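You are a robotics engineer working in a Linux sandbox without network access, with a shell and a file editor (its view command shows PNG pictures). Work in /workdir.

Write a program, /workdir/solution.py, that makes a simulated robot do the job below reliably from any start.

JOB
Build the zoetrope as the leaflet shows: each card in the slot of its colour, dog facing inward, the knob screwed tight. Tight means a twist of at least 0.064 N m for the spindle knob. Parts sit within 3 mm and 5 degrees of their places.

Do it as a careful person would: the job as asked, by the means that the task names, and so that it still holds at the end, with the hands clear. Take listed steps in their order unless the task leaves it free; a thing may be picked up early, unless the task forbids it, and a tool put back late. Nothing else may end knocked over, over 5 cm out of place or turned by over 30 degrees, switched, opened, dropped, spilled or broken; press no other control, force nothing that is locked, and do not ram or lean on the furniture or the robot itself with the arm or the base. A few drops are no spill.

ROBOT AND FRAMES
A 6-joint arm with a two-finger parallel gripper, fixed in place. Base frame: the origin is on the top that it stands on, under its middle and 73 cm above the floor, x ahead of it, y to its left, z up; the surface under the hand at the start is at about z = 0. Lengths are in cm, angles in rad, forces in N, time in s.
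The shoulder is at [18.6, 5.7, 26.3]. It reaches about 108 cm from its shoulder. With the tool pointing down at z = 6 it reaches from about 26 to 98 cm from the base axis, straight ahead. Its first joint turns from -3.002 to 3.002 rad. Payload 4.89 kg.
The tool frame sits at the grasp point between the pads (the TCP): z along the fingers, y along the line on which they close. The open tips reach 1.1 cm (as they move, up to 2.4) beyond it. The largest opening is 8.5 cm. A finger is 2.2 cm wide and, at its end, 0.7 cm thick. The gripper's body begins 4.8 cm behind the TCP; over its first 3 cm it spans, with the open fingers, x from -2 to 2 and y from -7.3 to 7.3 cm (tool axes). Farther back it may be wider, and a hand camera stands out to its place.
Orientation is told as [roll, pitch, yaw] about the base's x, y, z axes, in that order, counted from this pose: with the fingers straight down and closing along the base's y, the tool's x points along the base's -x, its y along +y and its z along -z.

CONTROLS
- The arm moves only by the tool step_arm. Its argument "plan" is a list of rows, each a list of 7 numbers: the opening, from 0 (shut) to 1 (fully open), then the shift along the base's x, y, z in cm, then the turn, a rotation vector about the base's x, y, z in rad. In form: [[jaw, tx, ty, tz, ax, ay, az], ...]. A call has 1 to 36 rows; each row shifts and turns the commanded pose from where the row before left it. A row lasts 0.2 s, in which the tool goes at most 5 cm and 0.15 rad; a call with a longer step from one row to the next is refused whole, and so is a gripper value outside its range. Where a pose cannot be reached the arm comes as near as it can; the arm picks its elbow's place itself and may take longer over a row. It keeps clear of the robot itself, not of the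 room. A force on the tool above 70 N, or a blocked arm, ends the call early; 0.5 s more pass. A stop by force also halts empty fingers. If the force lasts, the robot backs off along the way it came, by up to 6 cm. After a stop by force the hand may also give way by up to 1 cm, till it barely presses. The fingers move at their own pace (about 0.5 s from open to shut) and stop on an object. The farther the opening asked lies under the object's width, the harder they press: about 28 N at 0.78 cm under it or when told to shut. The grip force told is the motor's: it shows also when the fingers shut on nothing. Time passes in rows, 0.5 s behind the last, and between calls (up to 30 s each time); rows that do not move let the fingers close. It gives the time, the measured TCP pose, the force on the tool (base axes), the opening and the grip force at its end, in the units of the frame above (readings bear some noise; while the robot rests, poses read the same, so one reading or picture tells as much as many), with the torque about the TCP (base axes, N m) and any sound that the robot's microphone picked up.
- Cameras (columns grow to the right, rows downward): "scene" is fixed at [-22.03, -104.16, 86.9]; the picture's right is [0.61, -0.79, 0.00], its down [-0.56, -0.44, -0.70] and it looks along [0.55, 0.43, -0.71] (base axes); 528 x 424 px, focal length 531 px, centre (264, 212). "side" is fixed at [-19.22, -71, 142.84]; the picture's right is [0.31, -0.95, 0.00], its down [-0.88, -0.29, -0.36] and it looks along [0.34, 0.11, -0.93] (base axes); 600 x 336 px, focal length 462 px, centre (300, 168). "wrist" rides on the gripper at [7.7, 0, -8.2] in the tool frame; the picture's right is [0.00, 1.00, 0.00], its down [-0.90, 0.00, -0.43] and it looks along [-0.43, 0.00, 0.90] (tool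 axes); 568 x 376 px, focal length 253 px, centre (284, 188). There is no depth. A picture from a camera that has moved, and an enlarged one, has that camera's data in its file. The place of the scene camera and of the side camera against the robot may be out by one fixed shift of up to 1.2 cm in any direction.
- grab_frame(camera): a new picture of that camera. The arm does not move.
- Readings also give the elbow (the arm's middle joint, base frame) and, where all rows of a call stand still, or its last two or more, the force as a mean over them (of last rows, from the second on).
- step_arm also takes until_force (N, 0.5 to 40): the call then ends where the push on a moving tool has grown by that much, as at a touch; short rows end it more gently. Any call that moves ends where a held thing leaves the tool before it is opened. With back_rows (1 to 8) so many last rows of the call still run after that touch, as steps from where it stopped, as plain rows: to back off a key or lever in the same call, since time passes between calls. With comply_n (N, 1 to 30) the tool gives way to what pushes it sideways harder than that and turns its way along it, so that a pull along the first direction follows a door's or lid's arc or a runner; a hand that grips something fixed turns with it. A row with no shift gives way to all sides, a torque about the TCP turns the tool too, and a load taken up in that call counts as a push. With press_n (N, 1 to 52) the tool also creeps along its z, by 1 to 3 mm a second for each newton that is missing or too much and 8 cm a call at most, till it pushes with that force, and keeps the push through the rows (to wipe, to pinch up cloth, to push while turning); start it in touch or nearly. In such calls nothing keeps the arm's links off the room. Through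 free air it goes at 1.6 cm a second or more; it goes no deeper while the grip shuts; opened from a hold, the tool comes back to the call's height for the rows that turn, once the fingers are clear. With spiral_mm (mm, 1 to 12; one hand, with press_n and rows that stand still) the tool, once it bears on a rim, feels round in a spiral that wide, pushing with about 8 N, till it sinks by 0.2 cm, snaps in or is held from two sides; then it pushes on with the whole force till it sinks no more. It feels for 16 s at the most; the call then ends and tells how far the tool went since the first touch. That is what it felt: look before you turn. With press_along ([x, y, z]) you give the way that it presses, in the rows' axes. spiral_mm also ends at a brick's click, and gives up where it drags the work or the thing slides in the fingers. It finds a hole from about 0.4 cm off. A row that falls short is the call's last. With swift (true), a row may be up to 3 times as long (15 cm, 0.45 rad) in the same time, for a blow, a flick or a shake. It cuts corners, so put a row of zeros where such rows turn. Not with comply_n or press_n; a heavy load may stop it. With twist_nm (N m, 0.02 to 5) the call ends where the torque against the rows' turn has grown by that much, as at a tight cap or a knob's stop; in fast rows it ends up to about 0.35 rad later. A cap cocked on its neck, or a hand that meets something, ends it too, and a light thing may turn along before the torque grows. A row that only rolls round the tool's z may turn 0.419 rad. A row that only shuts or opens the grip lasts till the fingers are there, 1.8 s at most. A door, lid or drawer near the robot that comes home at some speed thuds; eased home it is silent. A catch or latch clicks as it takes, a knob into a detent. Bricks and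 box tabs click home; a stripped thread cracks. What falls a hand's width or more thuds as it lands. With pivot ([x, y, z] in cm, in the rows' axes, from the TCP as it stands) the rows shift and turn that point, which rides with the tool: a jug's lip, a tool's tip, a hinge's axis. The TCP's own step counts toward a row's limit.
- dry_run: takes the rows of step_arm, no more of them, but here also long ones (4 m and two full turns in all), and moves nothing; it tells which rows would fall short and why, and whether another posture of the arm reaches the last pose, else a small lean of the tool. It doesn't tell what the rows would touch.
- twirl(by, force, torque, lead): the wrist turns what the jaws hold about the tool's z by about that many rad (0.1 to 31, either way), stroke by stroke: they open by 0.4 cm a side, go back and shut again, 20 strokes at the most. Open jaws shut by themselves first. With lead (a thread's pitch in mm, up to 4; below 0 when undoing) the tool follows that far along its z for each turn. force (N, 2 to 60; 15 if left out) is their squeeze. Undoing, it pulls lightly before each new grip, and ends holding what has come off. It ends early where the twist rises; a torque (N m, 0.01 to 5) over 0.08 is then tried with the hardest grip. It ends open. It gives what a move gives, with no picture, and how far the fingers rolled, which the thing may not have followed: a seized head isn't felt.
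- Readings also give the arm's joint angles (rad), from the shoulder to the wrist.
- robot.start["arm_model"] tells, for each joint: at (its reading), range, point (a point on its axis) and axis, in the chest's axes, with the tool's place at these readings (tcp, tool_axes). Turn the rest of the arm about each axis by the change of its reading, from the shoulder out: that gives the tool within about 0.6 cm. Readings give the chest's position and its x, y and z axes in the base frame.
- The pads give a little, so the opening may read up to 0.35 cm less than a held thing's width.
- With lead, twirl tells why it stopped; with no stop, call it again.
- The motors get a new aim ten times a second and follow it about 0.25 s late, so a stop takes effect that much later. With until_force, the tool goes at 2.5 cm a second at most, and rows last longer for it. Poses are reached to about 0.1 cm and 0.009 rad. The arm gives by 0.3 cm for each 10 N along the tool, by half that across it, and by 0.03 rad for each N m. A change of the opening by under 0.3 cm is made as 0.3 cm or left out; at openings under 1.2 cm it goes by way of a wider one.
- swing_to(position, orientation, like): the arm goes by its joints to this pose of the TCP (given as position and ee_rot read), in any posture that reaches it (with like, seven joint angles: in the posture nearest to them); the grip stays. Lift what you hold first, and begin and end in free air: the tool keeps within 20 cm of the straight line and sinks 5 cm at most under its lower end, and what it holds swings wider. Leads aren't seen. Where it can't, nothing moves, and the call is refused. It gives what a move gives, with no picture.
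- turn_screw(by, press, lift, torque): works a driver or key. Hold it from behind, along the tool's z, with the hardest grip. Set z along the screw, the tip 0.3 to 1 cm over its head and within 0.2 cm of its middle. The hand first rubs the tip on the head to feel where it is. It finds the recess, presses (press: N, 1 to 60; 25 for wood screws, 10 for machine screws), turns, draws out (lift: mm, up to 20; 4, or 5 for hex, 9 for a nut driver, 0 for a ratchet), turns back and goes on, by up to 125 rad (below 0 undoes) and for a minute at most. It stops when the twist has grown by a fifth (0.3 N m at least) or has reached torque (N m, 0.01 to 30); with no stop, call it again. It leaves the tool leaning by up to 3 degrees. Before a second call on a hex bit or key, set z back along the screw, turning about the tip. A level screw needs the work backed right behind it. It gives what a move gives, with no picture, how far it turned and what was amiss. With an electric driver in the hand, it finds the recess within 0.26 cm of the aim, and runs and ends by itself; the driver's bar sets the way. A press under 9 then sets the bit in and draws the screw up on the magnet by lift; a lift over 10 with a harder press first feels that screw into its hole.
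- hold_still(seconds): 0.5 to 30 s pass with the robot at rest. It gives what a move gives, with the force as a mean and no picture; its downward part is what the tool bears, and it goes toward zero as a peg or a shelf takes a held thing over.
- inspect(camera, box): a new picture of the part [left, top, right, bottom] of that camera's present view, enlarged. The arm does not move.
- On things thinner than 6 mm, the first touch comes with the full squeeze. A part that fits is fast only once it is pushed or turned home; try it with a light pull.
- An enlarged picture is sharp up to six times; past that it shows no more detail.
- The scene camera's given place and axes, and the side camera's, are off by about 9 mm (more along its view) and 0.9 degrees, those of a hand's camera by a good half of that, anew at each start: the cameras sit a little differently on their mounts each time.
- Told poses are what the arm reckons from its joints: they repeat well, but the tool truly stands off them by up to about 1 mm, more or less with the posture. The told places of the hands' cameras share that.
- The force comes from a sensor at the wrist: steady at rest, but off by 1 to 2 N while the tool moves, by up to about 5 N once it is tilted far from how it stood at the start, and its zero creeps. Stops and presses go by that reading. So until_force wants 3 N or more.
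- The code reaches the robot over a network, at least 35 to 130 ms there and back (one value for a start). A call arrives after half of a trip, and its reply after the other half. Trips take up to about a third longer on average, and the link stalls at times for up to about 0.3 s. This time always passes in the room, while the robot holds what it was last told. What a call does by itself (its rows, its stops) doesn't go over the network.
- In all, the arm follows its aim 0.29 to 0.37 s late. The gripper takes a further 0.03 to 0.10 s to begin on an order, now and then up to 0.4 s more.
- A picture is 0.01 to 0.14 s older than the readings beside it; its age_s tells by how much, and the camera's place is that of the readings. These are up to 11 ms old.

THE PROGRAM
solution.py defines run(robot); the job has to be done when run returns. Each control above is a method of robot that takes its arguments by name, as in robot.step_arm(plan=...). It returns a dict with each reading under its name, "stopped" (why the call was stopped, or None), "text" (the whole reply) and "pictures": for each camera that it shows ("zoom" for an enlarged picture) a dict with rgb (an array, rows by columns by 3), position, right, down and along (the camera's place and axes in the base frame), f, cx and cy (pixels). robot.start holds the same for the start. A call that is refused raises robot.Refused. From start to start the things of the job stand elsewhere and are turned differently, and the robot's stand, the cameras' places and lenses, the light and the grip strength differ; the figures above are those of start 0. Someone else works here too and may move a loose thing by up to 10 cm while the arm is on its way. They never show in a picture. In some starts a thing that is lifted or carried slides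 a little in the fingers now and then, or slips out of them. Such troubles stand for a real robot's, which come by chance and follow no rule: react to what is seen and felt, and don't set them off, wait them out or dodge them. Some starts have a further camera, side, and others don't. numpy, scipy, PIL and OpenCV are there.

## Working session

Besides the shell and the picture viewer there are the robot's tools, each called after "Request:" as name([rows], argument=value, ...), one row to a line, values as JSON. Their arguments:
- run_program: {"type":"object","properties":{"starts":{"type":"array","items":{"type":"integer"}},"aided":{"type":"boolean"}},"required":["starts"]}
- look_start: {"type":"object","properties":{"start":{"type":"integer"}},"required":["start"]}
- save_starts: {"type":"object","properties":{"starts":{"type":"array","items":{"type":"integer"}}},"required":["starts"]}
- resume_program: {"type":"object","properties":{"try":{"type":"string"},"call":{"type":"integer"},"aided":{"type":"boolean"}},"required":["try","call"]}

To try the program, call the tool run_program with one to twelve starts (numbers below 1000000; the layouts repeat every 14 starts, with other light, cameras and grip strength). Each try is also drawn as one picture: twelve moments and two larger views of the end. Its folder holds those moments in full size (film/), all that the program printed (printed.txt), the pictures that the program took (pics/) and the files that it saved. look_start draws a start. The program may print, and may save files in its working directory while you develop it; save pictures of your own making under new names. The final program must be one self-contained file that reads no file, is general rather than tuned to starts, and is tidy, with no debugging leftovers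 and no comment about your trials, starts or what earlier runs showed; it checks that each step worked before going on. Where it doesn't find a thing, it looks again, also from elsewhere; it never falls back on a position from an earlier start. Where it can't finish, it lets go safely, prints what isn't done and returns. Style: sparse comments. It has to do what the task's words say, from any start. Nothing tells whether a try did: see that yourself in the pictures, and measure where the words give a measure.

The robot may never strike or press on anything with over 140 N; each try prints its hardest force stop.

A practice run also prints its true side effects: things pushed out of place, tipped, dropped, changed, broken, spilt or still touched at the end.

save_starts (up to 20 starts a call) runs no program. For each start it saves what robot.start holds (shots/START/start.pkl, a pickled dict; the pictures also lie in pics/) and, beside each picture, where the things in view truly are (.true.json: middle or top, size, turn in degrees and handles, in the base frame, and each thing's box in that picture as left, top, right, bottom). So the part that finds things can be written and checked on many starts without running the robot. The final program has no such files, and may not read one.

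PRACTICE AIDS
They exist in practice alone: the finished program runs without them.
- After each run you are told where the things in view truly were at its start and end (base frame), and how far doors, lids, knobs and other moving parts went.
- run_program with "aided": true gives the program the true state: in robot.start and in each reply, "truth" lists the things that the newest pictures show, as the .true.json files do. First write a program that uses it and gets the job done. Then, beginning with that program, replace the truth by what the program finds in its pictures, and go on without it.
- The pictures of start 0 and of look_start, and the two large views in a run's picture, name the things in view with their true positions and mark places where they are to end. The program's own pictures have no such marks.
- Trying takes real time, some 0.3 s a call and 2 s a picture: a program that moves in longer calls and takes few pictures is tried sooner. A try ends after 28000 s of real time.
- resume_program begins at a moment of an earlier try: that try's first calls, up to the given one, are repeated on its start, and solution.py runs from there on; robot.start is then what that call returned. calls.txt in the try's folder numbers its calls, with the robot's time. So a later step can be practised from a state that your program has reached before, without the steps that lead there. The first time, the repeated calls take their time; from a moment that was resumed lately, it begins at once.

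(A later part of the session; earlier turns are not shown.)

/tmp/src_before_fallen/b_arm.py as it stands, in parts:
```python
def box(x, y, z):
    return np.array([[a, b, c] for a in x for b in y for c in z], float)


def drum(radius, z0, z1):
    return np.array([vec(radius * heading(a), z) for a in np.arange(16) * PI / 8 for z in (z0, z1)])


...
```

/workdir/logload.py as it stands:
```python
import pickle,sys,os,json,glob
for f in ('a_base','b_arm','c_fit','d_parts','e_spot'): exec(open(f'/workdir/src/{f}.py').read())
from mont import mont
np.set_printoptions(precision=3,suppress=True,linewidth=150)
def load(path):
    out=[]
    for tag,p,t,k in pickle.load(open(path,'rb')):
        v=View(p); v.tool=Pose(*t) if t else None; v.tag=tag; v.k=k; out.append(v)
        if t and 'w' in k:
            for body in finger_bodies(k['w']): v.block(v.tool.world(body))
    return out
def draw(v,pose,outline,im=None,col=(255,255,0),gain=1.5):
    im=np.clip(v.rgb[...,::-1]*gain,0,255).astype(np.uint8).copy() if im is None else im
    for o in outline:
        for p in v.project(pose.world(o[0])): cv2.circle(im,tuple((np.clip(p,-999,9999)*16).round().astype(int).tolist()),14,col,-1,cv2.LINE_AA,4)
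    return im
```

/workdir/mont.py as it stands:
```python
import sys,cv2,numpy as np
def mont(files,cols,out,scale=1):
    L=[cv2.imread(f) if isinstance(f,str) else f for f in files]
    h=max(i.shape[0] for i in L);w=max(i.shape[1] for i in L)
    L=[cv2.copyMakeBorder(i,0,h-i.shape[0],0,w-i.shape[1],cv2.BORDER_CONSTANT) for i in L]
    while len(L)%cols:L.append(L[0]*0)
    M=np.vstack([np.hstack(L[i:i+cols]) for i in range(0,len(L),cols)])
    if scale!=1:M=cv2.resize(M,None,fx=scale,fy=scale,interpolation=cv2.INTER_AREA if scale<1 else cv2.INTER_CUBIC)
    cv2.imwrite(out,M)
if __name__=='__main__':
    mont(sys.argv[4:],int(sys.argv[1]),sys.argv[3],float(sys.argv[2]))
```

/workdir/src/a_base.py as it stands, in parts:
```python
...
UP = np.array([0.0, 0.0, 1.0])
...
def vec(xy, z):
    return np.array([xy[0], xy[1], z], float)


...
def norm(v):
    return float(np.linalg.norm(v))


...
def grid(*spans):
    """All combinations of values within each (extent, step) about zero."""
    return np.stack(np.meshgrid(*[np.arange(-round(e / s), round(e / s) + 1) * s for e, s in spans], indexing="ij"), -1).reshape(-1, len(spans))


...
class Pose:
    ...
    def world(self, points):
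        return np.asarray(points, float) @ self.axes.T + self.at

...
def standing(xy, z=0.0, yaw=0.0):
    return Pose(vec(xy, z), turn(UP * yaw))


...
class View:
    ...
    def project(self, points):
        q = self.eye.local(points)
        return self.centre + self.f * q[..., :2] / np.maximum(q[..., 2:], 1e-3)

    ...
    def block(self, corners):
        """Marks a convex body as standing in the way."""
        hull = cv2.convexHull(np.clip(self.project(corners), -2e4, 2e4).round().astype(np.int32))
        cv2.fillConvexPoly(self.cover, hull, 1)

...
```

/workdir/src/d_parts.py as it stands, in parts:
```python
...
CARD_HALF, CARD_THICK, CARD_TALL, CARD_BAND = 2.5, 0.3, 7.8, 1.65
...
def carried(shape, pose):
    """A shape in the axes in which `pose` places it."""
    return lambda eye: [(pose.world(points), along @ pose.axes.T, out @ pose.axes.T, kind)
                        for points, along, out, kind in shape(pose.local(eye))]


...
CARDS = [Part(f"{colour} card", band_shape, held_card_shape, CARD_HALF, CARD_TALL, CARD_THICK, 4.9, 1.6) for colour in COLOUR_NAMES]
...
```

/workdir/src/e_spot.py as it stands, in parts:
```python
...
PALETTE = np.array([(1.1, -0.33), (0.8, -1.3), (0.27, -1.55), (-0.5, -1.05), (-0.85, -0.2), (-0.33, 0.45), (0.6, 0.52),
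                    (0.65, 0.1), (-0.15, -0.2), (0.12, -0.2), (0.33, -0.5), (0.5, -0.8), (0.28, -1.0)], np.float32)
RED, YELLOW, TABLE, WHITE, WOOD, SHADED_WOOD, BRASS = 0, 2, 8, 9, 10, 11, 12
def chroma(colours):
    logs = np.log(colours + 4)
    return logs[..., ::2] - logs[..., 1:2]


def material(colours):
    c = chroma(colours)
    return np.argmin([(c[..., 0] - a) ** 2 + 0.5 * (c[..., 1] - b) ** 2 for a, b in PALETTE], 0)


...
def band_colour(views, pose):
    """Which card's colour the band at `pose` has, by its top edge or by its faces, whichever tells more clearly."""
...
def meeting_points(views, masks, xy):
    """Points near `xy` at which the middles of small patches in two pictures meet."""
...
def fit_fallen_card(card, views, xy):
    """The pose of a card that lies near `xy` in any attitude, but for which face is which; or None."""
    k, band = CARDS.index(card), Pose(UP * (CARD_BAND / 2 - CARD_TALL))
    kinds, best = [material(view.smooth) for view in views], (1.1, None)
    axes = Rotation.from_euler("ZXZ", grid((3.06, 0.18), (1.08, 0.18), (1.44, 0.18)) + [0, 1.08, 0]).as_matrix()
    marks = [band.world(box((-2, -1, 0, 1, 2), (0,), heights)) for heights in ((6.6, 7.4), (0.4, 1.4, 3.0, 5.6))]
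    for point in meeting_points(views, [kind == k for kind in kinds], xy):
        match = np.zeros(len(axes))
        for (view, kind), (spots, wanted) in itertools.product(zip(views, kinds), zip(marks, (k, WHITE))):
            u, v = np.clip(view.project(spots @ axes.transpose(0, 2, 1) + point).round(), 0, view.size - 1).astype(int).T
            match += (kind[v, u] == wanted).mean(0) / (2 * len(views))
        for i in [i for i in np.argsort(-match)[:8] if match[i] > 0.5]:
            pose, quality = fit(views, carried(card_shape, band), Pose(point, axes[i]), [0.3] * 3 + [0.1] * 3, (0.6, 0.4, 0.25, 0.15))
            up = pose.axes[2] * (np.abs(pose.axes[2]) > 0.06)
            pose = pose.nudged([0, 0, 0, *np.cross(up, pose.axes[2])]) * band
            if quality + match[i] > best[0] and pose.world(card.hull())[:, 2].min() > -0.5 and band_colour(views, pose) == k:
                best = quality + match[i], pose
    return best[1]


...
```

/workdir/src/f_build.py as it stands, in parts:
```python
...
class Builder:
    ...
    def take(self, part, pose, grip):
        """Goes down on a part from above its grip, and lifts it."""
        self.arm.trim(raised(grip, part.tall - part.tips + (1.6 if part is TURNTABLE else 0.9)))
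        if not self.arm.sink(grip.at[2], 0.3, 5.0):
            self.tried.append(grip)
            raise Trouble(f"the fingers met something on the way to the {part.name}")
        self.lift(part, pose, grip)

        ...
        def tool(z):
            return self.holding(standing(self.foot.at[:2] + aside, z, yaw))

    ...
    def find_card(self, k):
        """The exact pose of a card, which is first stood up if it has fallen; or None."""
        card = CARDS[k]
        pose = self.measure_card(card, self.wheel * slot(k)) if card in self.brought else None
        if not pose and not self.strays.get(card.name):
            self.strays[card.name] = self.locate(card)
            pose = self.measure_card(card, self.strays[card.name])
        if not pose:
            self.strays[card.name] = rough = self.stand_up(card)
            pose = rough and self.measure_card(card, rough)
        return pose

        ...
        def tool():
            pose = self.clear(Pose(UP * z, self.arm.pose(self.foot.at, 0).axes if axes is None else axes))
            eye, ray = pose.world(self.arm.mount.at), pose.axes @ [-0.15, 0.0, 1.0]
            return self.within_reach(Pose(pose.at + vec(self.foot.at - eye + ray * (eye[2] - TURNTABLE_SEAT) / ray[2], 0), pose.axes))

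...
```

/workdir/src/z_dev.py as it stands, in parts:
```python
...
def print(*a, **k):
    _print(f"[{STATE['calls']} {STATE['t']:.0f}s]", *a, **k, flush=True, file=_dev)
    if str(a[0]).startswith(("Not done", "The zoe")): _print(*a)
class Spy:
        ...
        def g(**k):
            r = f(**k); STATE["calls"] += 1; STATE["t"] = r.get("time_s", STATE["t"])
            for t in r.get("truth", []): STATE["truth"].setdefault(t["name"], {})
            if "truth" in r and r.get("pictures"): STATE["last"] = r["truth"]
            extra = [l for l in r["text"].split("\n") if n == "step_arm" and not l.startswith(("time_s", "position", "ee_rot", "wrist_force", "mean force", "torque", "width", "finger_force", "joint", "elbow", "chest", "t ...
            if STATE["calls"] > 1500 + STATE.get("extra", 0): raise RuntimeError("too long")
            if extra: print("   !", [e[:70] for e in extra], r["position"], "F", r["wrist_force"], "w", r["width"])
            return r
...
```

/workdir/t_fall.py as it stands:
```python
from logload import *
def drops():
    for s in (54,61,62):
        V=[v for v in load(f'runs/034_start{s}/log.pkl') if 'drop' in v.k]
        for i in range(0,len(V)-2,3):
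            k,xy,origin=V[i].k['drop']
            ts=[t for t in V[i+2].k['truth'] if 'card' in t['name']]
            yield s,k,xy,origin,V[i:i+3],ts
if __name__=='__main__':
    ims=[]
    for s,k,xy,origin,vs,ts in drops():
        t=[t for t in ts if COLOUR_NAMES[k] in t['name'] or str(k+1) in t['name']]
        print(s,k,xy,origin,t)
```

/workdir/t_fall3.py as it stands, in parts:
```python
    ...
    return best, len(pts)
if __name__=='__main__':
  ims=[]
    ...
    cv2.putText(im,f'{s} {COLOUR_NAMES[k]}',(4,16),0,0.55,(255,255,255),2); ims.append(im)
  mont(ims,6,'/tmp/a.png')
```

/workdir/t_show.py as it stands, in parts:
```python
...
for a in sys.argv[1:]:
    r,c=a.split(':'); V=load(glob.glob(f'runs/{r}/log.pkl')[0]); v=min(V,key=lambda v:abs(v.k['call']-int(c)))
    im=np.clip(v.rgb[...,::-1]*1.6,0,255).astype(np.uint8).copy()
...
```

Request:
run_program(starts=[66,67,68,69,70,71], aided=true)

```text
start 66: the program ran to its end; ended at 996 s after 787 calls; force stops 0; side effects: none; picture: runs/040_start66/film.png
truly, at the start (base frame, cm): zoetrope foot middle [35.8, -44.2, 4.1], turned 175.0 degrees; picture card middle [29.5, -31.7, 5.5], turned -90.0 degrees; picture card middle [34.8, -62.1, 5.5], turned -120.0 degrees; picture card middle [34.5, -23.8, 5.5], turned -90.0 degrees; picture card middle [35.2, -71.5, 5.5], turned -120.0 degrees; picture card middle [29.5, -23.7, 5.5], turned -90.0 degrees; picture card middle [39.2, -64.6, 5.5], turned -120.0 degrees; picture card middle [30.9, -69.0, 5.5], turned -120.0 degrees; picture card middle [34.5, -31.8, 5.5], turned -90.0 degrees; slotted turntable middle [36.6, -88.9, 1.4], turned 113.0 degrees; rim ring middle [48.6, -16.9, 0.7], turned 87.0 degrees;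 bearing collar middle [23.2, -27.0, 0.9], turned 13.0 degrees; nylon washer middle [21.0, -62.8, 2.3], turned 92.0 degrees; nylon washer middle [21.2, -68.4, 2.3], turned 92.0 degrees; spindle knob middle [19.3, -47.2, 1.2], turned -45.0 degrees
truly, at the end (base frame, cm): zoetrope foot middle [35.8, -44.2, 4.1], turned 175.0 degrees; picture card middle [29.9, -47.7, 8.6], turned 121.0 degrees; picture card middle [31.4, -54.4, 0.2], turned -120.0 degrees; picture card middle [34.5, -23.8, 5.5], turned -90.0 degrees; picture card middle [35.2, -71.5, 5.5], turned -120.0 degrees; picture card middle [29.5, -23.7, 5.5], turned -90.0 degrees; picture card middle [39.2, -64.6, 5.5], turned -120.0 degrees; picture card middle [30.9, -69.0, 5.5], turned -120.0 degrees; picture card middle [34.5, -31.8, 5.5], turned -90.0 degrees; slotted turntable middle [35.8, -44.2, 5.5], turned 121.0 degrees; rim ring middle [48.6, -16.9, 0.7], turned 87.0 degrees; nylon washer middle [35.8, -44.2, 7.1], turned 111.0 degrees; spindle knob middle [19.3, -47.2, 1.2], turned -45.0 degrees; card rack middle [35.0, -66.8, 1.5], turned -120.0 degrees; peg block middle [21.1, -65.6, 1.3], turned -88.0 degrees
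Not done: the orange card, the yellow card, the green card, the teal card, the blue card, the purple card, the pink card, the ring

start 67: the program ran to its end; ended at 280 s after 232 calls; force stops 0; side effects: none; picture: runs/040_start67/film.png
truly, at the start (base frame, cm): zoetrope foot middle [16.3, -49.6, 4.1], turned 99.0 degrees; picture card middle [37.2, -47.6, 5.5], turned -94.0 degrees; picture card middle [36.4, -69.8, 5.5], turned -97.0 degrees; picture card middle [42.7, -40.0, 5.5], turned -94.0 degrees; picture card middle [40.4, -78.4, 5.5], turned -97.0 degrees; picture card middle [37.7, -39.6, 5.5], turned -94.0 degrees; picture card middle [41.4, -70.4, 5.5], turned -97.0 degrees; picture card middle [35.5, -77.8, 5.5], turned -97.0 degrees; picture card middle [42.2, -47.9, 5.5], turned -94.0 degrees; slotted turntable middle [20.8, -98.5, 1.4], turned -175.0 degrees; rim ring middle [51.5, -21.9, 0.7], turned -132.0 degrees; bearing collar middle [23.2, -64.0, 0.9], turned -110.0 degrees; nylon washer middle [10.4, -72.1, 2.3], turned 85.0 degrees; nylon washer middle [9.9, -77.7, 2.3], turned 85.0 degrees; spindle knob middle [27.5, -37.4, 1.2], turned -151.0 degrees; card rack middle [40.0, -43.8, 1.5], turned -94.0 degrees
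truly, at the end (base frame, cm): zoetrope foot middle [16.3, -49.6, 4.1], turned 99.0 degrees; picture card middle [37.2, -47.6, 5.5], turned -94.0 degrees; picture card middle [36.4, -69.8, 5.5], turned -97.0 degrees; picture card middle [42.7, -40.0, 5.5], turned -94.0 degrees; picture card middle [40.4, -78.4, 5.5], turned -97.0 degrees; picture card middle [37.7, -39.6, 5.5], turned -94.0 degrees; picture card middle [41.4, -70.4, 5.5], turned -97.0 degrees; picture card middle [35.5, -77.8, 5.5], turned -97.0 degrees; picture card middle [42.2, -47.9, 5.5], turned -94.0 degrees; slotted turntable middle [20.8, -98.5, 1.4], turned -175.0 degrees; rim ring middle [51.5, -21.9, 0.7], turned -132.0 degrees; bearing collar middle [16.3, -49.6, 2.9], turned -116.0 degrees; nylon washer middle [11.7, -67.2, 0.2], turned 71.0 degrees; nylon washer middle [6.8, -78.4, 0.8], turned 40.0 degrees; spindle knob middle [27.5, -37.4, 1.2], turned -151.0 degrees; card rack middle [40.0, -43.8, 1.5], turned -94.0 degrees
Not done: the first washer, the turntable, the second washer, the knob, the red card, the orange card, the yellow card, the green card, the teal card, the blue card, the purple card, the pink card, the ring

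start 68: the program ran to its end; ended at 464 s after 382 calls; force stops 0; side effects: none; picture: runs/040_start68/film.png
truly, at the start (base frame, cm): zoetrope foot middle [50.8, -31.4, 4.1], turned -49.0 degrees; picture card middle [44.1, -14.5, 5.5], turned -14.0 degrees; picture card middle [67.8, -25.0, 5.5], turned -50.0 degrees; picture card middle [37.6, -7.7, 5.5], turned -14.0 degrees; picture card middle [76.8, -27.8, 5.5], turned -50.0 degrees; picture card middle [36.3, -12.5, 5.5], turned -14.0 degrees; picture card middle [71.7, -21.7, 5.5], turned -50.0 degrees; picture card middle [73.0, -31.1, 5.5], turned -50.0 degrees; picture card middle [45.3, -9.7, 5.5], turned -14.0 degrees; slotted turntable middle [94.5, -46.1, 1.4], turned 64.0 degrees; rim ring middle [25.9, 7.9, 0.7], turned -79.0 degrees; bearing collar middle [34.9, -26.9, 0.9], turned -1.0 degrees; nylon washer middle [65.4, -38.7, 2.3], turned 127.0 degrees; nylon washer middle [68.8, -43.1, 2.3], turned 127.0 degrees; spindle knob middle [50.9, -5.3, 1.2], turned 123.0 degrees
truly, at the end (base frame, cm): zoetrope foot middle [50.8, -31.5, 4.1], turned -49.0 degrees; picture card middle [44.1, -14.5, 5.5], turned -14.0 degrees; picture card middle [67.8, -25.0, 5.5], turned -50.0 degrees; picture card middle [37.6, -7.7, 5.5], turned -14.0 degrees; picture card middle [76.8, -27.8, 5.5], turned -50.0 degrees; picture card middle [36.3, -12.5, 5.5], turned -14.0 degrees; picture card middle [71.7, -21.7, 5.5], turned -50.0 degrees; picture card middle [73.0, -31.1, 5.5], turned -50.0 degrees; picture card middle [45.3, -9.7, 5.5], turned -14.0 degrees; slotted turntable middle [50.8, -31.5, 5.5], turned 50.0 degrees; rim ring middle [25.9, 7.9, 0.7], turned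 -79.0 degrees; bearing collar middle [50.8, -31.5, 2.9], turned 18.0 degrees; nylon washer middle [50.8, -31.4, 4.0], turned 121.0 degrees; nylon washer middle [61.2, -37.8, 0.2], turned 137.0 degrees; spindle knob middle [50.9, -5.3, 1.2], turned 123.0 degrees; peg block middle [67.1, -40.9, 1.3], turned -53.0 degrees
Not done: the second washer, the knob, the red card, the orange card, the yellow card, the green card, the teal card, the blue card, the purple card, the pink card, the ring

start 69: the program ran to its end; ended at 278 s after 221 calls; force stops 0; side effects: none; picture: runs/040_start69/film.png
truly, at the start (base frame, cm): zoetrope foot middle [64.4, -28.7, 4.1], turned -179.0 degrees; picture card middle [59.7, -10.0, 5.5], turned -50.0 degrees; picture card middle [80.8, -33.6, 5.5], turned -51.0 degrees; picture card middle [58.4, -0.6, 5.5], turned -50.0 degrees; picture card middle [89.7, -36.7, 5.5], turned -51.0 degrees; picture card middle [54.6, -3.8, 5.5], turned -50.0 degrees; picture card middle [84.7, -30.5, 5.5], turned -51.0 degrees; picture card middle [85.8, -39.8, 5.5], turned -51.0 degrees; picture card middle [63.5, -6.8, 5.5], turned -50.0 degrees; slotted turntable middle [96.4, -51.4, 1.4], turned -137.0 degrees; rim ring middle [44.0, 10.4, 0.7], turned -41.0 degrees; bearing collar middle [57.5, -18.8, 0.9], turned -140.0 degrees; nylon washer middle [71.3, -44.1, 2.3], turned 105.0 degrees; nylon washer middle [72.7, -49.5, 2.3], turned 105.0 degrees; spindle knob middle [74.1, -17.4, 1.2], turned 41.0 degrees; card rack middle [59.1, -5.3, 1.5], turned -50.0 degrees
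truly, at the end (base frame, cm): zoetrope foot middle [64.4, -28.7, 4.1], turned -179.0 degrees; picture card middle [59.7, -10.0, 5.5], turned -50.0 degrees; picture card middle [80.8, -33.6, 5.5], turned -51.0 degrees; picture card middle [58.4, -0.6, 5.5], turned -50.0 degrees; picture card middle [89.7, -36.7, 5.5], turned -51.0 degrees; picture card middle [54.6, -3.8, 5.5], turned -50.0 degrees; picture card middle [84.7, -30.5, 5.5], turned -51.0 degrees; picture card middle [85.8, -39.8, 5.5], turned -51.0 degrees; picture card middle [63.5, -6.8, 5.5], turned -50.0 degrees; slotted turntable middle [96.4, -51.4, 1.4], turned -137.0 degrees; rim ring middle [44.0, 10.4, 0.7], turned -41.0 degrees; bearing collar middle [64.4, -28.7, 2.9], turned -105.0 degrees; nylon washer middle [55.3, -37.6, 0.2], turned -9.0 degrees; nylon washer middle [68.2, -47.1, 0.2], turned 92.0 degrees; spindle knob middle [74.1, -17.4, 1.2], turned 41.0 degrees; peg block middle [72.0, -46.8, 1.3], turned -75.0 degrees
Not done: the first washer, the turntable, the second washer, the knob, the red card, the orange card, the yellow card, the green card, the teal card, the blue card, the purple card, the pink card, the ring

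start 70: the program ran to its end; ended at 1094 s after 872 calls; force stops 0; side effects: none; picture: runs/040_start70/film.png
truly, at the start (base frame, cm): zoetrope foot middle [30.5, -55.3, 4.1], turned 112.0 degrees; picture card middle [34.9, -38.5, 5.5], turned -89.0 degrees; picture card middle [39.6, -68.7, 5.5], turned -90.0 degrees; picture card middle [39.7, -30.4, 5.5], turned -89.0 degrees; picture card middle [44.6, -76.7, 5.5], turned -90.0 degrees; picture card middle [34.7, -30.5, 5.5], turned -89.0 degrees; picture card middle [44.6, -68.7, 5.5], turned -90.0 degrees; picture card middle [39.6, -76.7, 5.5], turned -90.0 degrees; picture card middle [39.9, -38.4, 5.5], turned -89.0 degrees; slotted turntable middle [37.5, -93.0, 1.4], turned 8.0 degrees; rim ring middle [33.5, -13.5, 0.7], turned 114.0 degrees; bearing collar middle [17.6, -33.8, 0.9], turned -31.0 degrees; nylon washer middle [24.6, -74.5, 2.3], turned 55.0 degrees; nylon washer middle [21.4, -79.1, 2.3], turned 55.0 degrees; spindle knob middle [42.9, -60.7, 1.2], turned -108.0 degrees; card rack middle [37.3, -34.5, 1.5], turned -89.0 degrees
truly, at the end (base frame, cm): zoetrope foot middle [30.5, -55.4, 4.1], turned 112.0 degrees; picture card middle [29.7, -48.6, 8.6], turned 8.0 degrees; picture card middle [26.4, -60.7, 8.6], turned 143.0 degrees; picture card middle [34.8, -67.1, 2.5], turned 10.0 degrees; picture card middle [39.9, -38.4, 5.5], turned -89.0 degrees; slotted turntable middle [30.6, -55.4, 5.5], turned 8.0 degrees; rim ring middle [33.5, -13.5, 0.7], turned 114.0 degrees; peg block middle [23.0, -76.8, 1.3], turned -125.0 degrees; card rack middle [42.2, -72.7, 1.5], turned -90.0 degrees
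Not done: the purple card, the pink card, the ring

start 71: the program ran to its end; ended at 805 s after 649 calls; force stops 0; side effects: none; picture: runs/040_start71/film.png
truly, at the start (base frame, cm): zoetrope foot middle [29.4, -48.2, 4.1], turned -11.0 degrees; picture card middle [24.7, -33.7, 5.5], turned -78.0 degrees; picture card middle [29.5, -64.4, 5.5], turned -77.0 degrees; picture card middle [27.9, -24.9, 5.5], turned -78.0 degrees; picture card middle [36.2, -71.1, 5.5], turned -77.0 degrees; picture card middle [23.0, -25.9, 5.5], turned -78.0 degrees; picture card middle [34.4, -63.3, 5.5], turned -77.0 degrees; picture card middle [31.3, -72.2, 5.5], turned -77.0 degrees; picture card middle [29.6, -32.7, 5.5], turned -78.0 degrees; slotted turntable middle [43.7, -89.9, 1.4], turned -118.0 degrees; rim ring middle [28.8, -7.1, 0.7], turned 178.0 degrees; bearing collar middle [45.5, -57.6, 0.9], turned -47.0 degrees; nylon washer middle [18.6, -66.2, 2.3], turned 102.0 degrees; nylon washer middle [19.7, -71.7, 2.3], turned 102.0 degrees; spindle knob middle [15.2, -59.5, 1.2], turned -63.0 degrees; leaflet middle [59.5, -51.0, 13.3], turned -91.0 degrees
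truly, at the end (base frame, cm): zoetrope foot middle [29.4, -48.2, 4.1], turned -11.0 degrees; picture card middle [36.0, -50.0, 8.6], turned -106.0 degrees; picture card middle [32.8, -54.1, 8.6], turned -151.0 degrees; picture card middle [27.6, -54.8, 8.6], turned 164.0 degrees; picture card middle [23.5, -51.5, 8.6], turned 119.0 degrees; picture card middle [22.9, -46.4, 8.6], turned 74.0 degrees; picture card middle [32.7, -58.2, 2.0], turned -167.0 degrees; picture card middle [31.3, -72.2, 5.5], turned -77.0 degrees; picture card middle [29.4, -32.7, 5.5], turned -77.0 degrees; slotted turntable middle [29.4, -48.2, 5.5], turned -106.0 degrees; rim ring middle [28.8, -7.1, 0.7], turned 178.0 degrees; bearing collar middle [29.4, -48.2, 2.9], turned -100.0 degrees; nylon washer middle [29.4, -48.2, 4.0], turned -21.0 degrees; nylon washer middle [29.4, -48.2, 7.1], turned 91.0 degrees; spindle knob middle [15.2, -59.5, 1.2], turned -63.0 degrees; card rack middle [32.8, -67.7, 1.5], turned -77.0 degrees
Not done: the blue card, the purple card, the pink card, the ring
```

```bash
cd /workdir; for f in runs/040*/dev.txt; do echo $f; grep -E "NOTE after .* card|DROPPED|Trouble|Error|Not done|is built|fallen|edge grip|lifted [24]|limit" $f | grep -v "it slipped" | cut -c1-130; done
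```

```text
runs/040_start66/dev.txt
[90 104s]    lifted 2.25
[122 149s]    lifted 2.61
[125 154s] DROPPED washer from [ 20.95 -62.83   2.1 ] at [ 28.62 -53.14  14.02]
[150 184s]    lifted 2.49
[153 190s] DROPPED washer from [ 21.07 -68.43   2.1 ] at [ 31.72 -50.84  13.93]
[188 239s]    lifted 2.55
[238 296s]    lifted 2.61
[284 363s]    lifted 2.61
[368 477s] DROPPED orange card from [ 34.76 -62.12   1.58] at [ 35.27 -54.3   24.1 ]
[374 486s]    NOTE after orange card | picture card [31.4, -54.4, 0.2] 90
[383 500s]    fallen None
[547 696s] Trouble with the orange card: the orange card is nowhere to be seen
[626 796s] Trouble with the orange card: the orange card is nowhere to be seen
[784 992s] Trouble with the orange card: the orange card is nowhere to be seen
[787 996s] Not done: the orange card, the yellow card, the green card, the teal card, the blue card, the purple card, the pink car
runs/040_start67/dev.txt
[72 79s]    lifted 2.2
[107 123s]    lifted 2.6
[110 127s] DROPPED washer from [ 10.43 -72.11   2.1 ] at [ 12.23 -65.08  14.03]
[139 162s]    lifted 2.6
[142 166s] DROPPED washer from [  9.9  -77.67   2.1 ] at [  9.9  -77.66  13.93]
[178 211s] Trouble with the first washer: the jaws shut to 2.52 cm, which is not the washer
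[221 266s] Trouble with the first washer: the jaws shut to 2.44 cm, which is not the washer
[231 278s] Not done: the first washer, the turntable, the second washer, the knob, the red card, the orange card, the yellow card,
runs/040_start68/dev.txt
[78 83s]    lifted 2.24
[121 133s]    lifted 2.57
[124 137s] DROPPED washer from [ 65.36 -38.7    2.1 ] at [ 65.2  -38.76  14.  ]
[148 164s]    lifted 2.57
[151 168s] DROPPED washer from [ 68.77 -43.13   2.1 ] at [ 60.56 -37.68  13.9 ]
[176 196s]    lifted 2.57
[228 237s]    lifted 2.59
[274 304s] Trouble with the second washer: the jaws shut to 2.51 cm, which is not the washer
[306 352s] Trouble with the second washer: the jaws shut to 2.51 cm, which is not the washer
[340 402s] Trouble with the second washer: the jaws shut to 2.51 cm, which is not the washer
[371 449s] Trouble with the second washer: the jaws shut to 2.51 cm, which is not the washer
[381 463s] Not done: the second washer, the knob, the red card, the orange card, the yellow card, the green card, the teal card, t
runs/040_start69/dev.txt
[74 82s]    lifted 2.19
[110 129s]    lifted 2.6
[113 134s] DROPPED washer from [ 71.21 -44.07   2.1 ] at [ 69.07 -39.43  13.95]
[142 170s]    lifted 2.52
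[145 174s] DROPPED washer from [ 72.66 -49.51   2.1 ] at [ 72.64 -49.47  14.01]
[181 222s] Trouble with the first washer: the jaws shut to 2.48 cm, which is not the washer
[210 264s] Trouble with the first washer: the jaws shut to 2.48 cm, which is not the washer
[220 276s] Not done: the first washer, the turntable, the second washer, the knob, the red card, the orange card, the yellow card,
runs/040_start70/dev.txt
[91 102s]    lifted 2.24
[135 156s]    lifted 2.56
[138 160s] DROPPED washer from [ 24.55 -74.52   2.1 ] at [ 26.45 -68.25  14.14]
[167 195s]    lifted 2.6
[170 199s] DROPPED washer from [ 21.37 -79.13   2.1 ] at [ 21.36 -79.06  13.95]
[201 240s] Trouble with the first washer: the jaws shut to 2.44 cm, which is not the washer
[228 274s]    lifted 2.6
[288 327s]    lifted 2.76
[339 399s]    lifted 2.56
[444 525s] DROPPED orange card from [ 39.6  -68.72   1.62] at [ 39.6  -68.67  24.1 ]
[459 544s]    fallen (array([ 39.85, -68.7 ,   5.55]), array([-0.,  0.,  1.]))
[702 871s] DROPPED purple card from [ 39.69 -76.72   1.66] at [ 33.16 -61.46  24.11]
[708 881s]    NOTE after purple card | picture card [34.8, -67.1, 2.5] 90
[717 894s]    fallen (array([ 26.17, -58.62,   4.45]), array([-0.9 ,  0.27,  0.33]))
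[717 894s] Trouble with the purple card: it lies where it cannot be taken
[729 916s]    fallen None
[794 997s] Trouble with the purple card: the purple card is nowhere to be seen
[869 1090s] Trouble with the purple card: the purple card is nowhere to be seen
[872 1094s] Not done: the purple card, the pink card, the ring
runs/040_start71/dev.txt
[75 82s]    lifted 2.26
[108 122s]    lifted 2.54
[111 126s] DROPPED washer from [ 18.58 -66.23   2.1 ] at [ 21.96 -60.61  14.  ]
[140 160s]    lifted 2.54
[143 164s] DROPPED washer from [ 19.73 -71.73   2.1 ] at [ 19.83 -71.75  13.93]
[181 214s]    lifted 2.57
[239 269s]    lifted 2.69
[281 325s]    lifted 2.57
[522 620s] DROPPED teal card from [ 22.94 -25.93   1.63] at [ 23.01 -25.92  24.04]
[537 638s]    fallen (array([ 22.77, -26.03,   5.57]), array([0., 0., 1.]))
[606 732s] DROPPED blue card from [ 34.34 -63.23   1.69] at [ 31.94 -55.88  24.03]
[612 737s]    NOTE after blue card | picture card [32.7, -58.2, 2.0] 62
[621 750s]    fallen (array([ 27.98, -42.39,   5.11]), array([ 0.87,  0.48, -0.08]))
[621 750s] Trouble with the blue card: it lies where it cannot be taken
[633 774s]    fallen (array([ 30.49, -58.52,   3.83]), array([ 0.9 ,  0.42, -0.12]))
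[633 774s] Trouble with the blue card: it lies where it cannot be taken
[645 798s]    fallen (array([ 27.89, -42.28,   4.8 ]), array([ 0.87,  0.5 , -0.08]))
[645 798s] Trouble with the blue card: it lies where it cannot be taken
[648 804s] Not done: the blue card, the purple card, the pink card, the ring
```

```bash
cd /workdir; cat > t_fall5.py <<'EOF'
from logload import *
def cases(runs):
    for r in runs:
        V=load(f'runs/{r}/log.pkl')
        idx=[i for i,v in enumerate(V) if 'stand_up' in v.tag]
        for j in range(0,len(idx)-2,3): yield r,[V[i] for i in idx[j:j+3]]
if __name__=='__main__':
    ims=[]
    for r,vs in cases(sys.argv[1:]):
        print(r,[v.k['call'] for v in vs],[v.tool.at.round(1) for v in vs])
        for v in vs:
            im=np.clip(v.rgb[...,::-1]*1.2,0,255).astype(np.uint8).copy(); cv2.putText(im,f"{r} {v.k['call']}",(4,16),0,0.55,(255,255,255),2); ims.append(im)
    pick=[0,1,2,6,7,8,15,16,17]
    mont([ims[i] for i in pick],3,'/tmp/a.png')
EOF
python t_fall5.py 040_start66 040_start70 040_start71
```

```text
040_start66 [377, 380, 383] [array([ 35.2, -54.3,  22. ]), array([ 35.2, -54.3,  22. ]), array([ 35.2, -54.3,  22. ])]
040_start70 [453, 456, 459] [array([ 39.6, -68.6,  21.9]), array([ 39.6, -68.6,  21.9]), array([ 39.6, -68.6,  22.1])]
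040_start70 [711, 714, 717] [array([ 33.2, -61.5,  22.1]), array([ 33.1, -61.5,  21.9]), array([ 33. , -61.5,  21.9])]
040_start70 [723, 726, 729] [array([ 33. , -61.5,  22. ]), array([ 33. , -61.4,  22. ]), array([ 33.1, -61.5,  22. ])]
040_start71 [531, 534, 537] [array([ 23. , -25.9,  22. ]), array([ 23. , -25.9,  22. ]), array([ 23. , -25.9,  21.9])]
040_start71 [615, 618, 621] [array([ 31.9, -55.9,  22. ]), array([ 31.9, -55.9,  22. ]), array([ 31.9, -55.9,  22. ])]
040_start71 [627, 630, 633] [array([ 31.9, -55.9,  22.1]), array([ 31.9, -55.9,  22. ]), array([ 31.9, -55.9,  22. ])]
040_start71 [639, 642, 645] [array([ 31.9, -55.9,  22.2]), array([ 31.9, -55.9,  22. ]), array([ 31.9, -55.8,  22. ])]
```

View /tmp/a.png

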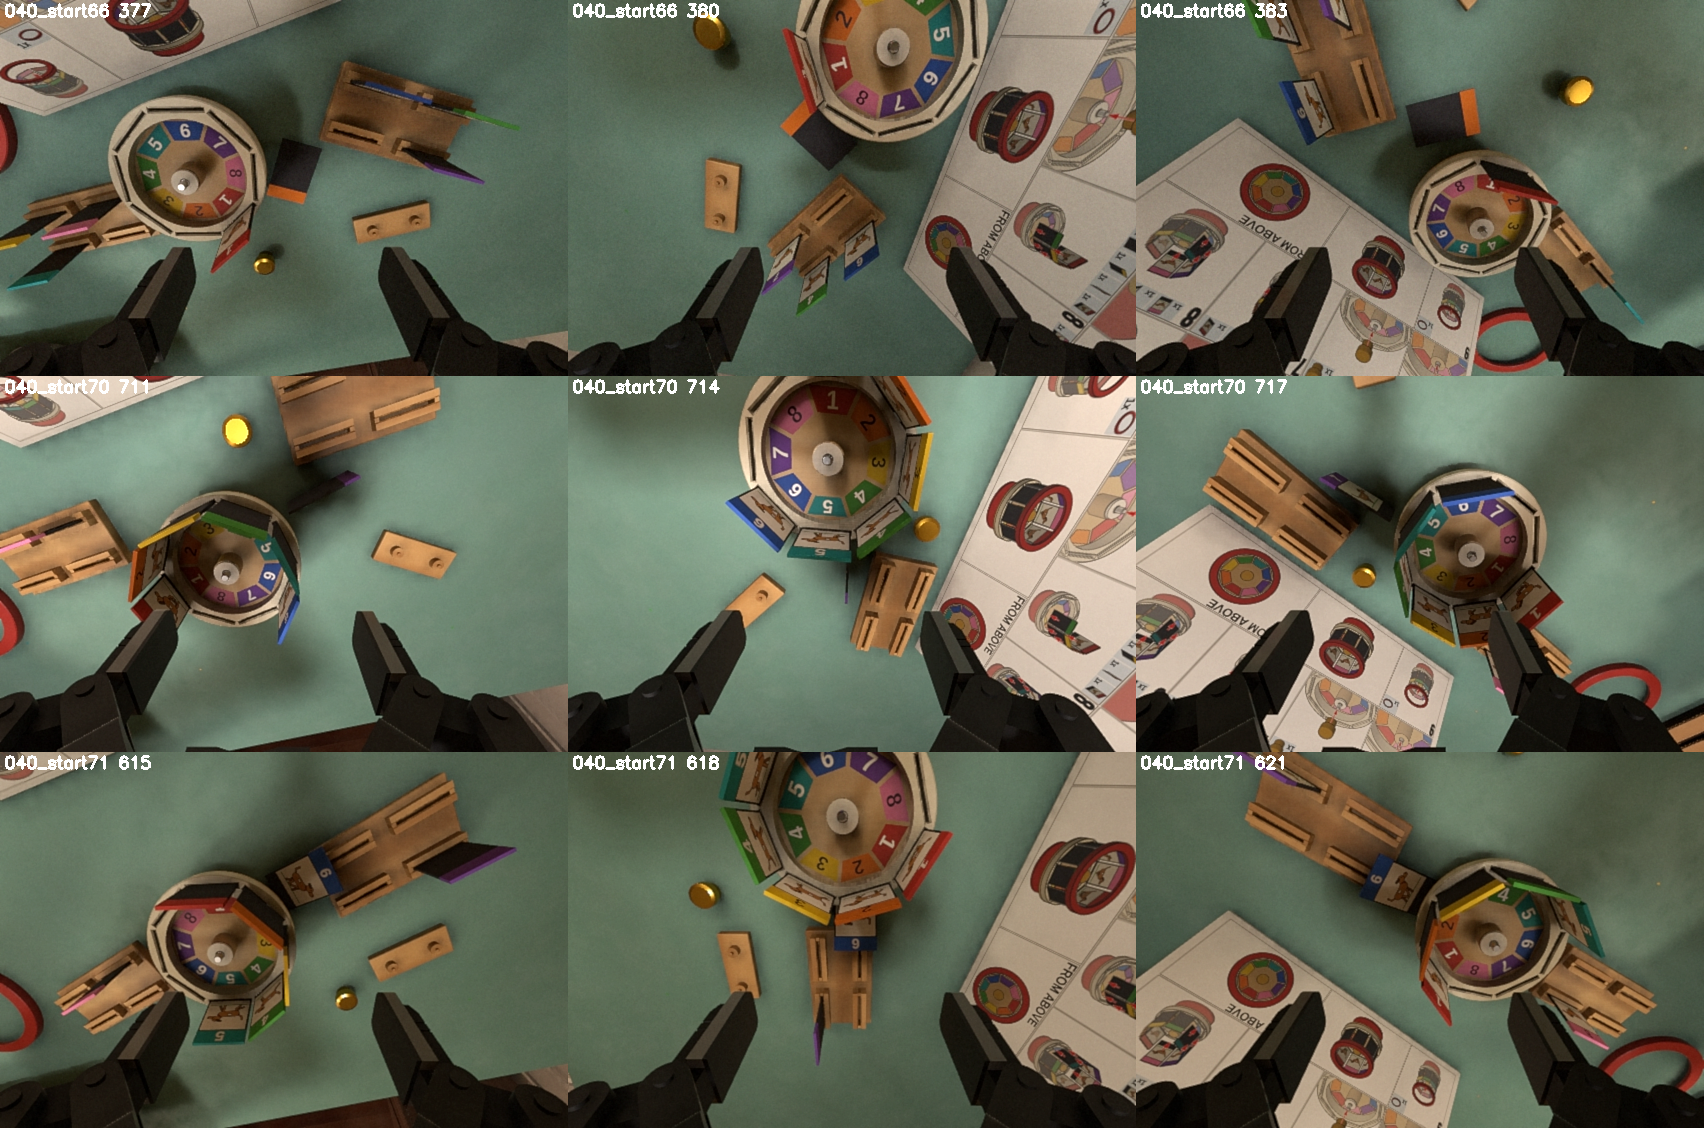

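```bash
cd /workdir; cat > t_fall6.py <<'EOF'
from t_fall5 import *
import re
K={'040_start66':{377:1},'040_start70':{453:1,711:6,723:6},'040_start71':{531:4,615:5,627:5,639:5}}
_fit=fit
def fit(*a):
    p,q=_fit(*a); FITS.append((round(q,2),p.at.round(1),p.axes[2].round(2))); return p,q
import logload; logload.fit=fit
for r,vs in cases(K):
    k=K[r][vs[0].k['call']]; xy=vs[0].tool.at; FITS=[]
    T=vs[0].k['truth']; w=[t for t in T if 'turntable' in t['name']][0]
    if len(sys.argv)>1:
        for v in vs: v.block(standing(w['centre'],4.1).world(drum(8.0,0,2.0)))
    kinds=[material(v.smooth) for v in vs]
    pts=meeting_points(vs,[kk==k for kk in kinds],xy)
    pose=fit_fallen_card(CARDS[k],vs,xy)
    print(r,k,np.round(pts,1).tolist())
    for f in sorted(FITS,key=lambda f:-f[0])[:3]: print('    ',*f)
    if pose:
        mid=pose.world(UP*3.9); t=min([t for t in T if 'picture' in t['name']],key=lambda t:norm(mid-t['centre'])); print('   =>',mid,mid-t['centre'],t['tilt'])
EOF
python t_fall6.py; echo; python t_fall6.py 1
```

```text
040_start66 1 [[29.2, -52.2, 0.8], [29.0, -52.5, 2.6]]
     0.44 [ 29.  -52.4   0.7] [0.76 0.57 0.31]
     0.41 [ 28.9 -53.    2.4] [0.95 0.27 0.17]
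     0.4 [ 29.1 -52.3   1.5] [-0.87  0.47 -0.12]
040_start70 1 [[40.0, -68.8, 8.9], [40.0, -69.0, 8.3]]
     0.67 [ 39.8 -68.7   8.6] [-0.01  0.02  1.  ]
     0.67 [ 39.8 -68.7   8.6] [-0.01  0.02  1.  ]
     0.67 [ 39.8 -68.7   8.6] [-0.01  0.02  1.  ]
   => [ 39.847 -68.704   5.555] [ 0.147 -0.004  0.055] 2
040_start70 6 [[26.0, -55.9, 4.7], [35.3, -70.2, 3.4], [50.6, -69.3, 4.5]]
     0.63 [ 35.3 -70.2   2.7] [ 1.   -0.    0.02]
     0.62 [ 35.3 -70.2   2.6] [ 1. -0. -0.]
     0.62 [ 35.3 -70.2   2.6] [ 1. -0. -0.]
   => [ 26.166 -58.623   4.451] [-0.234  2.077 -4.149] 0
040_start70 6 [[25.9, -55.9, 4.5], [35.3, -70.3, 3.3], [50.7, -69.3, 4.4]]
     0.58 [ 35.3 -70.3   2.6] [ 1.   -0.01  0.02]
     0.58 [ 35.3 -70.3   2.6] [ 1.   -0.01  0.02]
     0.58 [ 35.3 -70.3   2.6] [-1.    0.01  0.02]
040_start71 4 [[22.7, -25.9, 8.4], [22.7, -26.0, 8.8], [24.4, -44.1, 8.0]]
     0.73 [ 22.8 -26.    8.6] [0.01 0.04 1.  ]
     0.59 [ 22.7 -26.    8.7] [0.05 0.07 1.  ]
     0.58 [ 22.7 -26.    8.6] [0.05 0.07 1.  ]
   => [ 22.767 -26.03    5.57 ] [-0.033 -0.03   0.07 ] 2
040_start71 5 [[26.9, -44.8, 5.6], [32.7, -61.3, 0.2], [34.0, -60.7, 5.9], [28.1, -43.6, 4.9], [26.3, -44.7, 4.9], [27.9, -46.1, 8.1], [26.6, -44.2, 4.1], [27.6, -44.9, 6.8], [32.0, -61.2, 3.5], [34.8, -60.7, 3.3]]
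     0.54 [ 26.1 -44.8   4.9] [ 0.87  0.48 -0.08]
     0.54 [ 31.8 -61.2   3. ] [-0.89  0.45  0.02]
     0.49 [ 28.2 -43.9   4.4] [-0.85  0.17 -0.51]
   => [ 27.977 -42.393   5.114] [ 5.077  4.007 -3.486] 0
040_start71 5 [[34.7, -60.6, 3.4], [31.9, -61.2, 3.4], [26.8, -44.8, 5.5], [33.2, -60.7, 8.2], [28.0, -43.6, 4.8], [26.2, -44.6, 4.8], [27.8, -46.1, 8.1], [26.6, -44.3, 4.2], [27.6, -45.0, 7.0]]
     0.53 [ 32.1 -61.1   3.5] [ 0.9   0.42 -0.12]
     0.53 [ 26.1 -44.1   4.6] [ 0.76  0.61 -0.21]
     0.52 [ 28.3 -43.7   4.6] [-0.83  0.32 -0.45]
   => [ 30.493 -58.518   3.834] [-2.207 -0.318  1.834] 62
040_start71 5 [[34.8, -60.6, 3.4], [32.0, -61.2, 3.4], [26.8, -44.8, 5.4], [33.2, -60.7, 8.1], [28.0, -43.5, 4.6], [26.2, -44.6, 4.7], [27.8, -46.1, 8.0], [26.6, -44.2, 4.1], [27.6, -44.9, 6.9]]
     0.53 [ 26.  -44.7   4.6] [ 0.87  0.5  -0.08]
     0.53 [ 26.  -44.6   4.8] [0.97 0.26 0.03]
     0.51 [ 28.3 -43.4   4.5] [ 0.9   0.41 -0.14]
   => [ 27.891 -42.279   4.797] [ 4.991  4.121 -3.803] 0

040_start66 1 [[29.2, -52.2, 0.8], [29.0, -52.5, 2.6]]
     0.43 [ 29.  -52.3   0.6] [0.76 0.57 0.31]
     0.41 [ 28.9 -53.    2.4] [0.95 0.27 0.17]
     0.4 [ 29.1 -52.3   1.5] [-0.87  0.47 -0.12]
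040_start70 1 [[40.0, -68.8, 8.9], [40.0, -69.0, 8.3]]
     0.67 [ 39.8 -68.7   8.6] [-0.01  0.02  1.  ]
     0.67 [ 39.8 -68.7   8.6] [-0.01  0.02  1.  ]
     0.67 [ 39.8 -68.7   8.6] [-0.01  0.02  1.  ]
   => [ 39.847 -68.704   5.555] [ 0.147 -0.004  0.055] 2
040_start70 6 [[35.3, -70.2, 3.4], [50.6, -69.3, 4.5]]
     0.68 [ 35.3 -70.2   2.7] [1.   0.   0.02]
     0.67 [ 35.3 -70.2   2.7] [-1.    0.    0.03]
     0.66 [ 35.3 -70.2   2.6] [ 1. -0. -0.]
040_start70 6 [[35.3, -70.3, 3.3], [50.7, -69.3, 4.4]]
     0.62 [ 35.3 -70.2   2.5] [ 1.   -0.01  0.01]
     0.61 [ 35.3 -70.3   2.6] [ 1.   -0.01  0.01]
     0.61 [ 35.3 -70.3   2.6] [-1.    0.01  0.01]
040_start71 4 [[22.7, -25.9, 8.4], [22.7, -26.0, 8.8]]
     0.73 [ 22.8 -26.    8.6] [0.01 0.04 1.  ]
     0.59 [ 22.7 -26.    8.7] [0.05 0.07 1.  ]
     0.58 [ 22.7 -26.    8.6] [0.05 0.07 1.  ]
   => [ 22.767 -26.03    5.57 ] [-0.033 -0.03   0.07 ] 2
040_start71 5 [[32.7, -61.3, 0.2], [34.0, -60.7, 5.9], [32.0, -61.2, 3.5], [34.8, -60.7, 3.3]]
     0.57 [ 32.2 -61.1   3.7] [ 0.93  0.37 -0.02]
     0.57 [ 31.9 -61.2   3.1] [-0.89  0.45  0.04]
     0.56 [ 34.1 -60.6   5.5] [-0.85  0.47  0.23]
   => [ 31.057 -58.264   3.672] [-1.643 -0.064  1.672] 62
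040_start71 5 [[34.7, -60.6, 3.4], [31.9, -61.2, 3.4], [33.2, -60.7, 8.2]]
     0.57 [ 32.2 -61.1   3.3] [ 0.93  0.37 -0.03]
     0.55 [ 32.1 -61.1   3.4] [ 0.91  0.4  -0.09]
     0.54 [ 31.8 -61.2   4.3] [0.99 0.1  0.02]
   => [ 30.928 -58.314   3.315] [-1.772 -0.114  1.315] 62
040_start71 5 [[34.8, -60.6, 3.4], [32.0, -61.2, 3.4], [33.2, -60.7, 8.1]]
     0.54 [ 31.9 -61.2   3. ] [0.99 0.16 0.03]
     0.5 [ 32.  -61.2   3.9] [1.   0.08 0.01]
     0.49 [ 31.9 -61.2   3. ] [1.   0.09 0.02]
   => [ 31.251 -58.24    2.957] [-1.449 -0.04   0.957] 62
```

```bash
cd /workdir; cat > t_fall7.py <<'EOF'
from t_fall5 import *
import t_fall, time
def fit_fallen_card(card, views, xy):
    """The pose of a card that lies near `xy` in any attitude, but for which face is which; or None."""
    k, band, rng, maps = CARDS.index(card), Pose(UP * (CARD_BAND / 2 - CARD_TALL)), np.random.default_rng(0), []
    for view in views:
        colour, light = chroma(view.smooth), view.smooth[..., 1]
        hue = np.exp(-np.sum((colour - PALETTE[k]) ** 2, -1) / 0.25) * np.where(material(view.smooth) == k, 1.0, 0.4)
        plain = material(view.smooth) == WHITE
        layers = np.dstack([hue, 1 - hue, plain, plain & (light < 0.7 * np.median(light))]).astype(np.float32)
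        layers[view.cover > 0] = 0.3, 0.7, 0.5, 0.4
        maps.append(cv2.GaussianBlur(layers, (0, 0), 1.0))

    def agreement(points, layer):
        return np.mean([np.take(m[..., layer], np.clip(view.project(points).round(), 0, view.size - 1).astype(int) @ [1, view.size[0]]).mean(-1)
                        for view, m in zip(views, maps)], 0)

    marks = [box((-2.1, -1.2, 1.2, 2.1), (0,), (6.5, 7.45)), np.vstack([box((-2.9, 2.9), (0,), (6.5, 7.5)), box((-2, 2), (0,), (5.7, 8.2))]),
             box((-2, -1, 1, 2), (0,), (2.0, 5.5)), box((-2.1, -0.7, 0.7, 2.1), (0,), (0.35, 1.0))]
    cells = grid((16, 0.5), (16, 0.5), (6, 0.5)) + vec(xy, 6)
    at = cells[np.argsort(-agreement(cells[:, None] + box(*[(-0.15, 0.15)] * 3), 0))[:200]].repeat(100, 0)
    axes = Rotation.random(len(at), random_state=0).as_matrix()
    for size in 0.8 ** np.arange(12):
        points = [band.world(spots) @ axes.transpose(0, 2, 1) + at[:, None] for spots in marks]
        match = sum(weight * agreement(spots, layer) for layer, (spots, weight) in enumerate(zip(points, W)))
        match -= np.maximum(-np.hstack([points[0], points[3]])[..., 2].min(1), 0) * 0.3
        order = np.argsort(-match)[:150].repeat(20)
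        guess, score = Pose(at[order[0]], axes[order[0]]), match.max()
        at = at[order] + rng.normal(0, 0.5 * size, (len(order), 3))
        axes = Rotation.from_rotvec(rng.normal(0, 0.2 * size, (len(order), 3))).as_matrix() @ axes[order]
    pose, quality = fit(views, carried(card_shape, band), guess, [0.3] * 3 + [0.1] * 3, (0.5, 0.35, 0.25, 0.15))
    return pose * band, quality, score, guess*band
W=(0.4,0.2,0.15,0.25)
K={'040_start66':{377:1},'040_start70':{453:1,711:6,723:6},'040_start71':{531:4,615:5,627:5,639:5}}
def allcases():
    for r,vs in cases(K): yield r,K[r][vs[0].k['call']],vs[0].tool.at,vs
    for s,k,xy,origin,vs,ts in t_fall.drops(): yield s,k,xy,vs
if __name__=='__main__':
  for r,k,xy,vs in allcases():
    T=vs[2].k['truth']; w=[t for t in T if 'turntable' in t['name']]
    for v in vs:
        if w: v.block(standing(w[0]['centre'],4.1).world(drum(8.0,0,2.0)))
    t0=time.time(); pose,q,sc,g=fit_fallen_card(CARDS[k],vs,xy)
    mid=pose.world(UP*3.9); t=min([t for t in T if 'picture' in t['name']],key=lambda t:norm(mid-t['centre']))
    print(r,k,f'{time.time()-t0:.1f}s q={q:.2f} sc={sc:.2f}',band_colour(vs,pose)==k,'err',(mid-t['centre']).round(2),(g.world(UP*3.9)-t['centre']).round(1),'tilt',round(np.degrees(math.acos(pose.axes[2,2]))),t['tilt'],'xz',round(pose.axes[2,0],2))
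EOF
python t_fall7.py
```

```text
040_start66 1 0.5s q=0.36 sc=0.64 False err [0.58 1.35 3.61] [0.5 1.4 3.1] tilt 66 90 xz -0.46
040_start70 1 0.5s q=0.31 sc=0.58 True err [ 2.43 -0.11  2.02] [2.5 0.1 2.2] tilt 57 2 xz 0.08
040_start70 6 0.5s q=0.66 sc=0.70 False err [-0.05 -0.05  0.06] [ 0.1 -0.2  0.1] tilt 90 90 xz 1.0
040_start70 6 0.5s q=0.63 sc=0.70 False err [-0.02 -0.11 -0.02] [ 0.1 -0.2 -0.1] tilt 90 90 xz 1.0
040_start71 4 0.5s q=0.24 sc=0.57 False err [-8.64  6.16 -0.15] [-8.9  6.2  0.2] tilt 124 2 xz -0.83
040_start71 5 0.5s q=0.63 sc=0.71 True err [-0.01  0.31  1.62] [-0.2 -0.   2.5] tilt 93 62 xz -0.06
040_start71 5 0.5s q=0.79 sc=0.71 True err [-0.03  0.3   1.06] [-0.2  0.   2.6] tilt 83 62 xz -0.01
040_start71 5 0.5s q=0.78 sc=0.71 True err [-0.01  0.3   1.09] [-0.2 -0.1  2.5] tilt 86 62 xz 0.02
54 0 0.5s q=0.81 sc=0.92 True err [-0.03 -0.05  0.08] [-0.1 -0.1  0.2] tilt 89 90 xz -0.71
54 1 0.5s q=0.65 sc=0.55 True err [0.02 0.   0.03] [-0.2  0.1  0. ] tilt 0 0 xz -0.0
54 2 0.5s q=0.79 sc=0.93 True err [-0.01 -0.05 -0.06] [ 0.  -0.1  0. ] tilt 42 42 xz 0.03
54 3 0.5s q=0.62 sc=0.86 True err [-0.05 -0.18  0.27] [ 0.  -0.1  0.3] tilt 90 90 xz -0.7
61 0 0.5s q=0.91 sc=0.89 True err [ 0.01 -0.01 -0.06] [-0.1  0.  -0.3] tilt 59 59 xz 0.48
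61 1 0.5s q=0.68 sc=0.91 True err [-0.09  0.04 -0.1 ] [-0.1  0.1  0. ] tilt 41 42 xz 0.04
61 2 0.5s q=0.22 sc=0.60 False err [ 4.23 -0.28  2.79] [ 4.1 -0.5  2.8] tilt 73 59 xz 0.72
61 3 0.5s q=0.67 sc=0.94 True err [-0.02 -0.04  0.09] [-0.1  0.   0.1] tilt 90 90 xz -0.74
61 4 0.5s q=0.27 sc=0.71 True err [ 0.18 -3.85  0.86] [ 0.1 -4.2  1.1] tilt 72 0 xz -0.95
61 6 0.5s q=0.91 sc=0.97 True err [ 0.05 -0.01 -0.01] [ 0.  -0.1  0.2] tilt 99 99 xz -0.03
61 7 0.5s q=0.74 sc=0.96 True err [ 0.01 -0.01 -0.19] [0.1 0.  0. ] tilt 117 117 xz -0.05
62 0 0.5s q=0.86 sc=0.96 True err [-0.01 -0.05 -0.08] [-0.1 -0.1 -0. ] tilt 99 99 xz -0.08
62 1 0.5s q=0.36 sc=0.69 True err [-0.5   3.25  0.64] [-0.4  3.   1.2] tilt 71 16 xz -0.94
62 3 0.5s q=0.66 sc=0.71 True err [ 0.16 -0.06  0.09] [-0.1 -0.   0.4] tilt 1 2 xz 0.0
62 5 0.5s q=0.20 sc=0.68 False err [0.83 3.4  0.44] [0.8 3.5 0.6] tilt 73 16 xz 0.95
62 6 0.5s q=0.91 sc=0.97 True err [-0.08 -0.05 -0.15] [-0.1 -0.1 -0.1] tilt 90 90 xz 0.0
62 7 0.5s q=0.31 sc=0.74 True err [-2.83 -1.03  2.11] [-2.9 -1.2  1.6] tilt 65 1 xz -0.58
```

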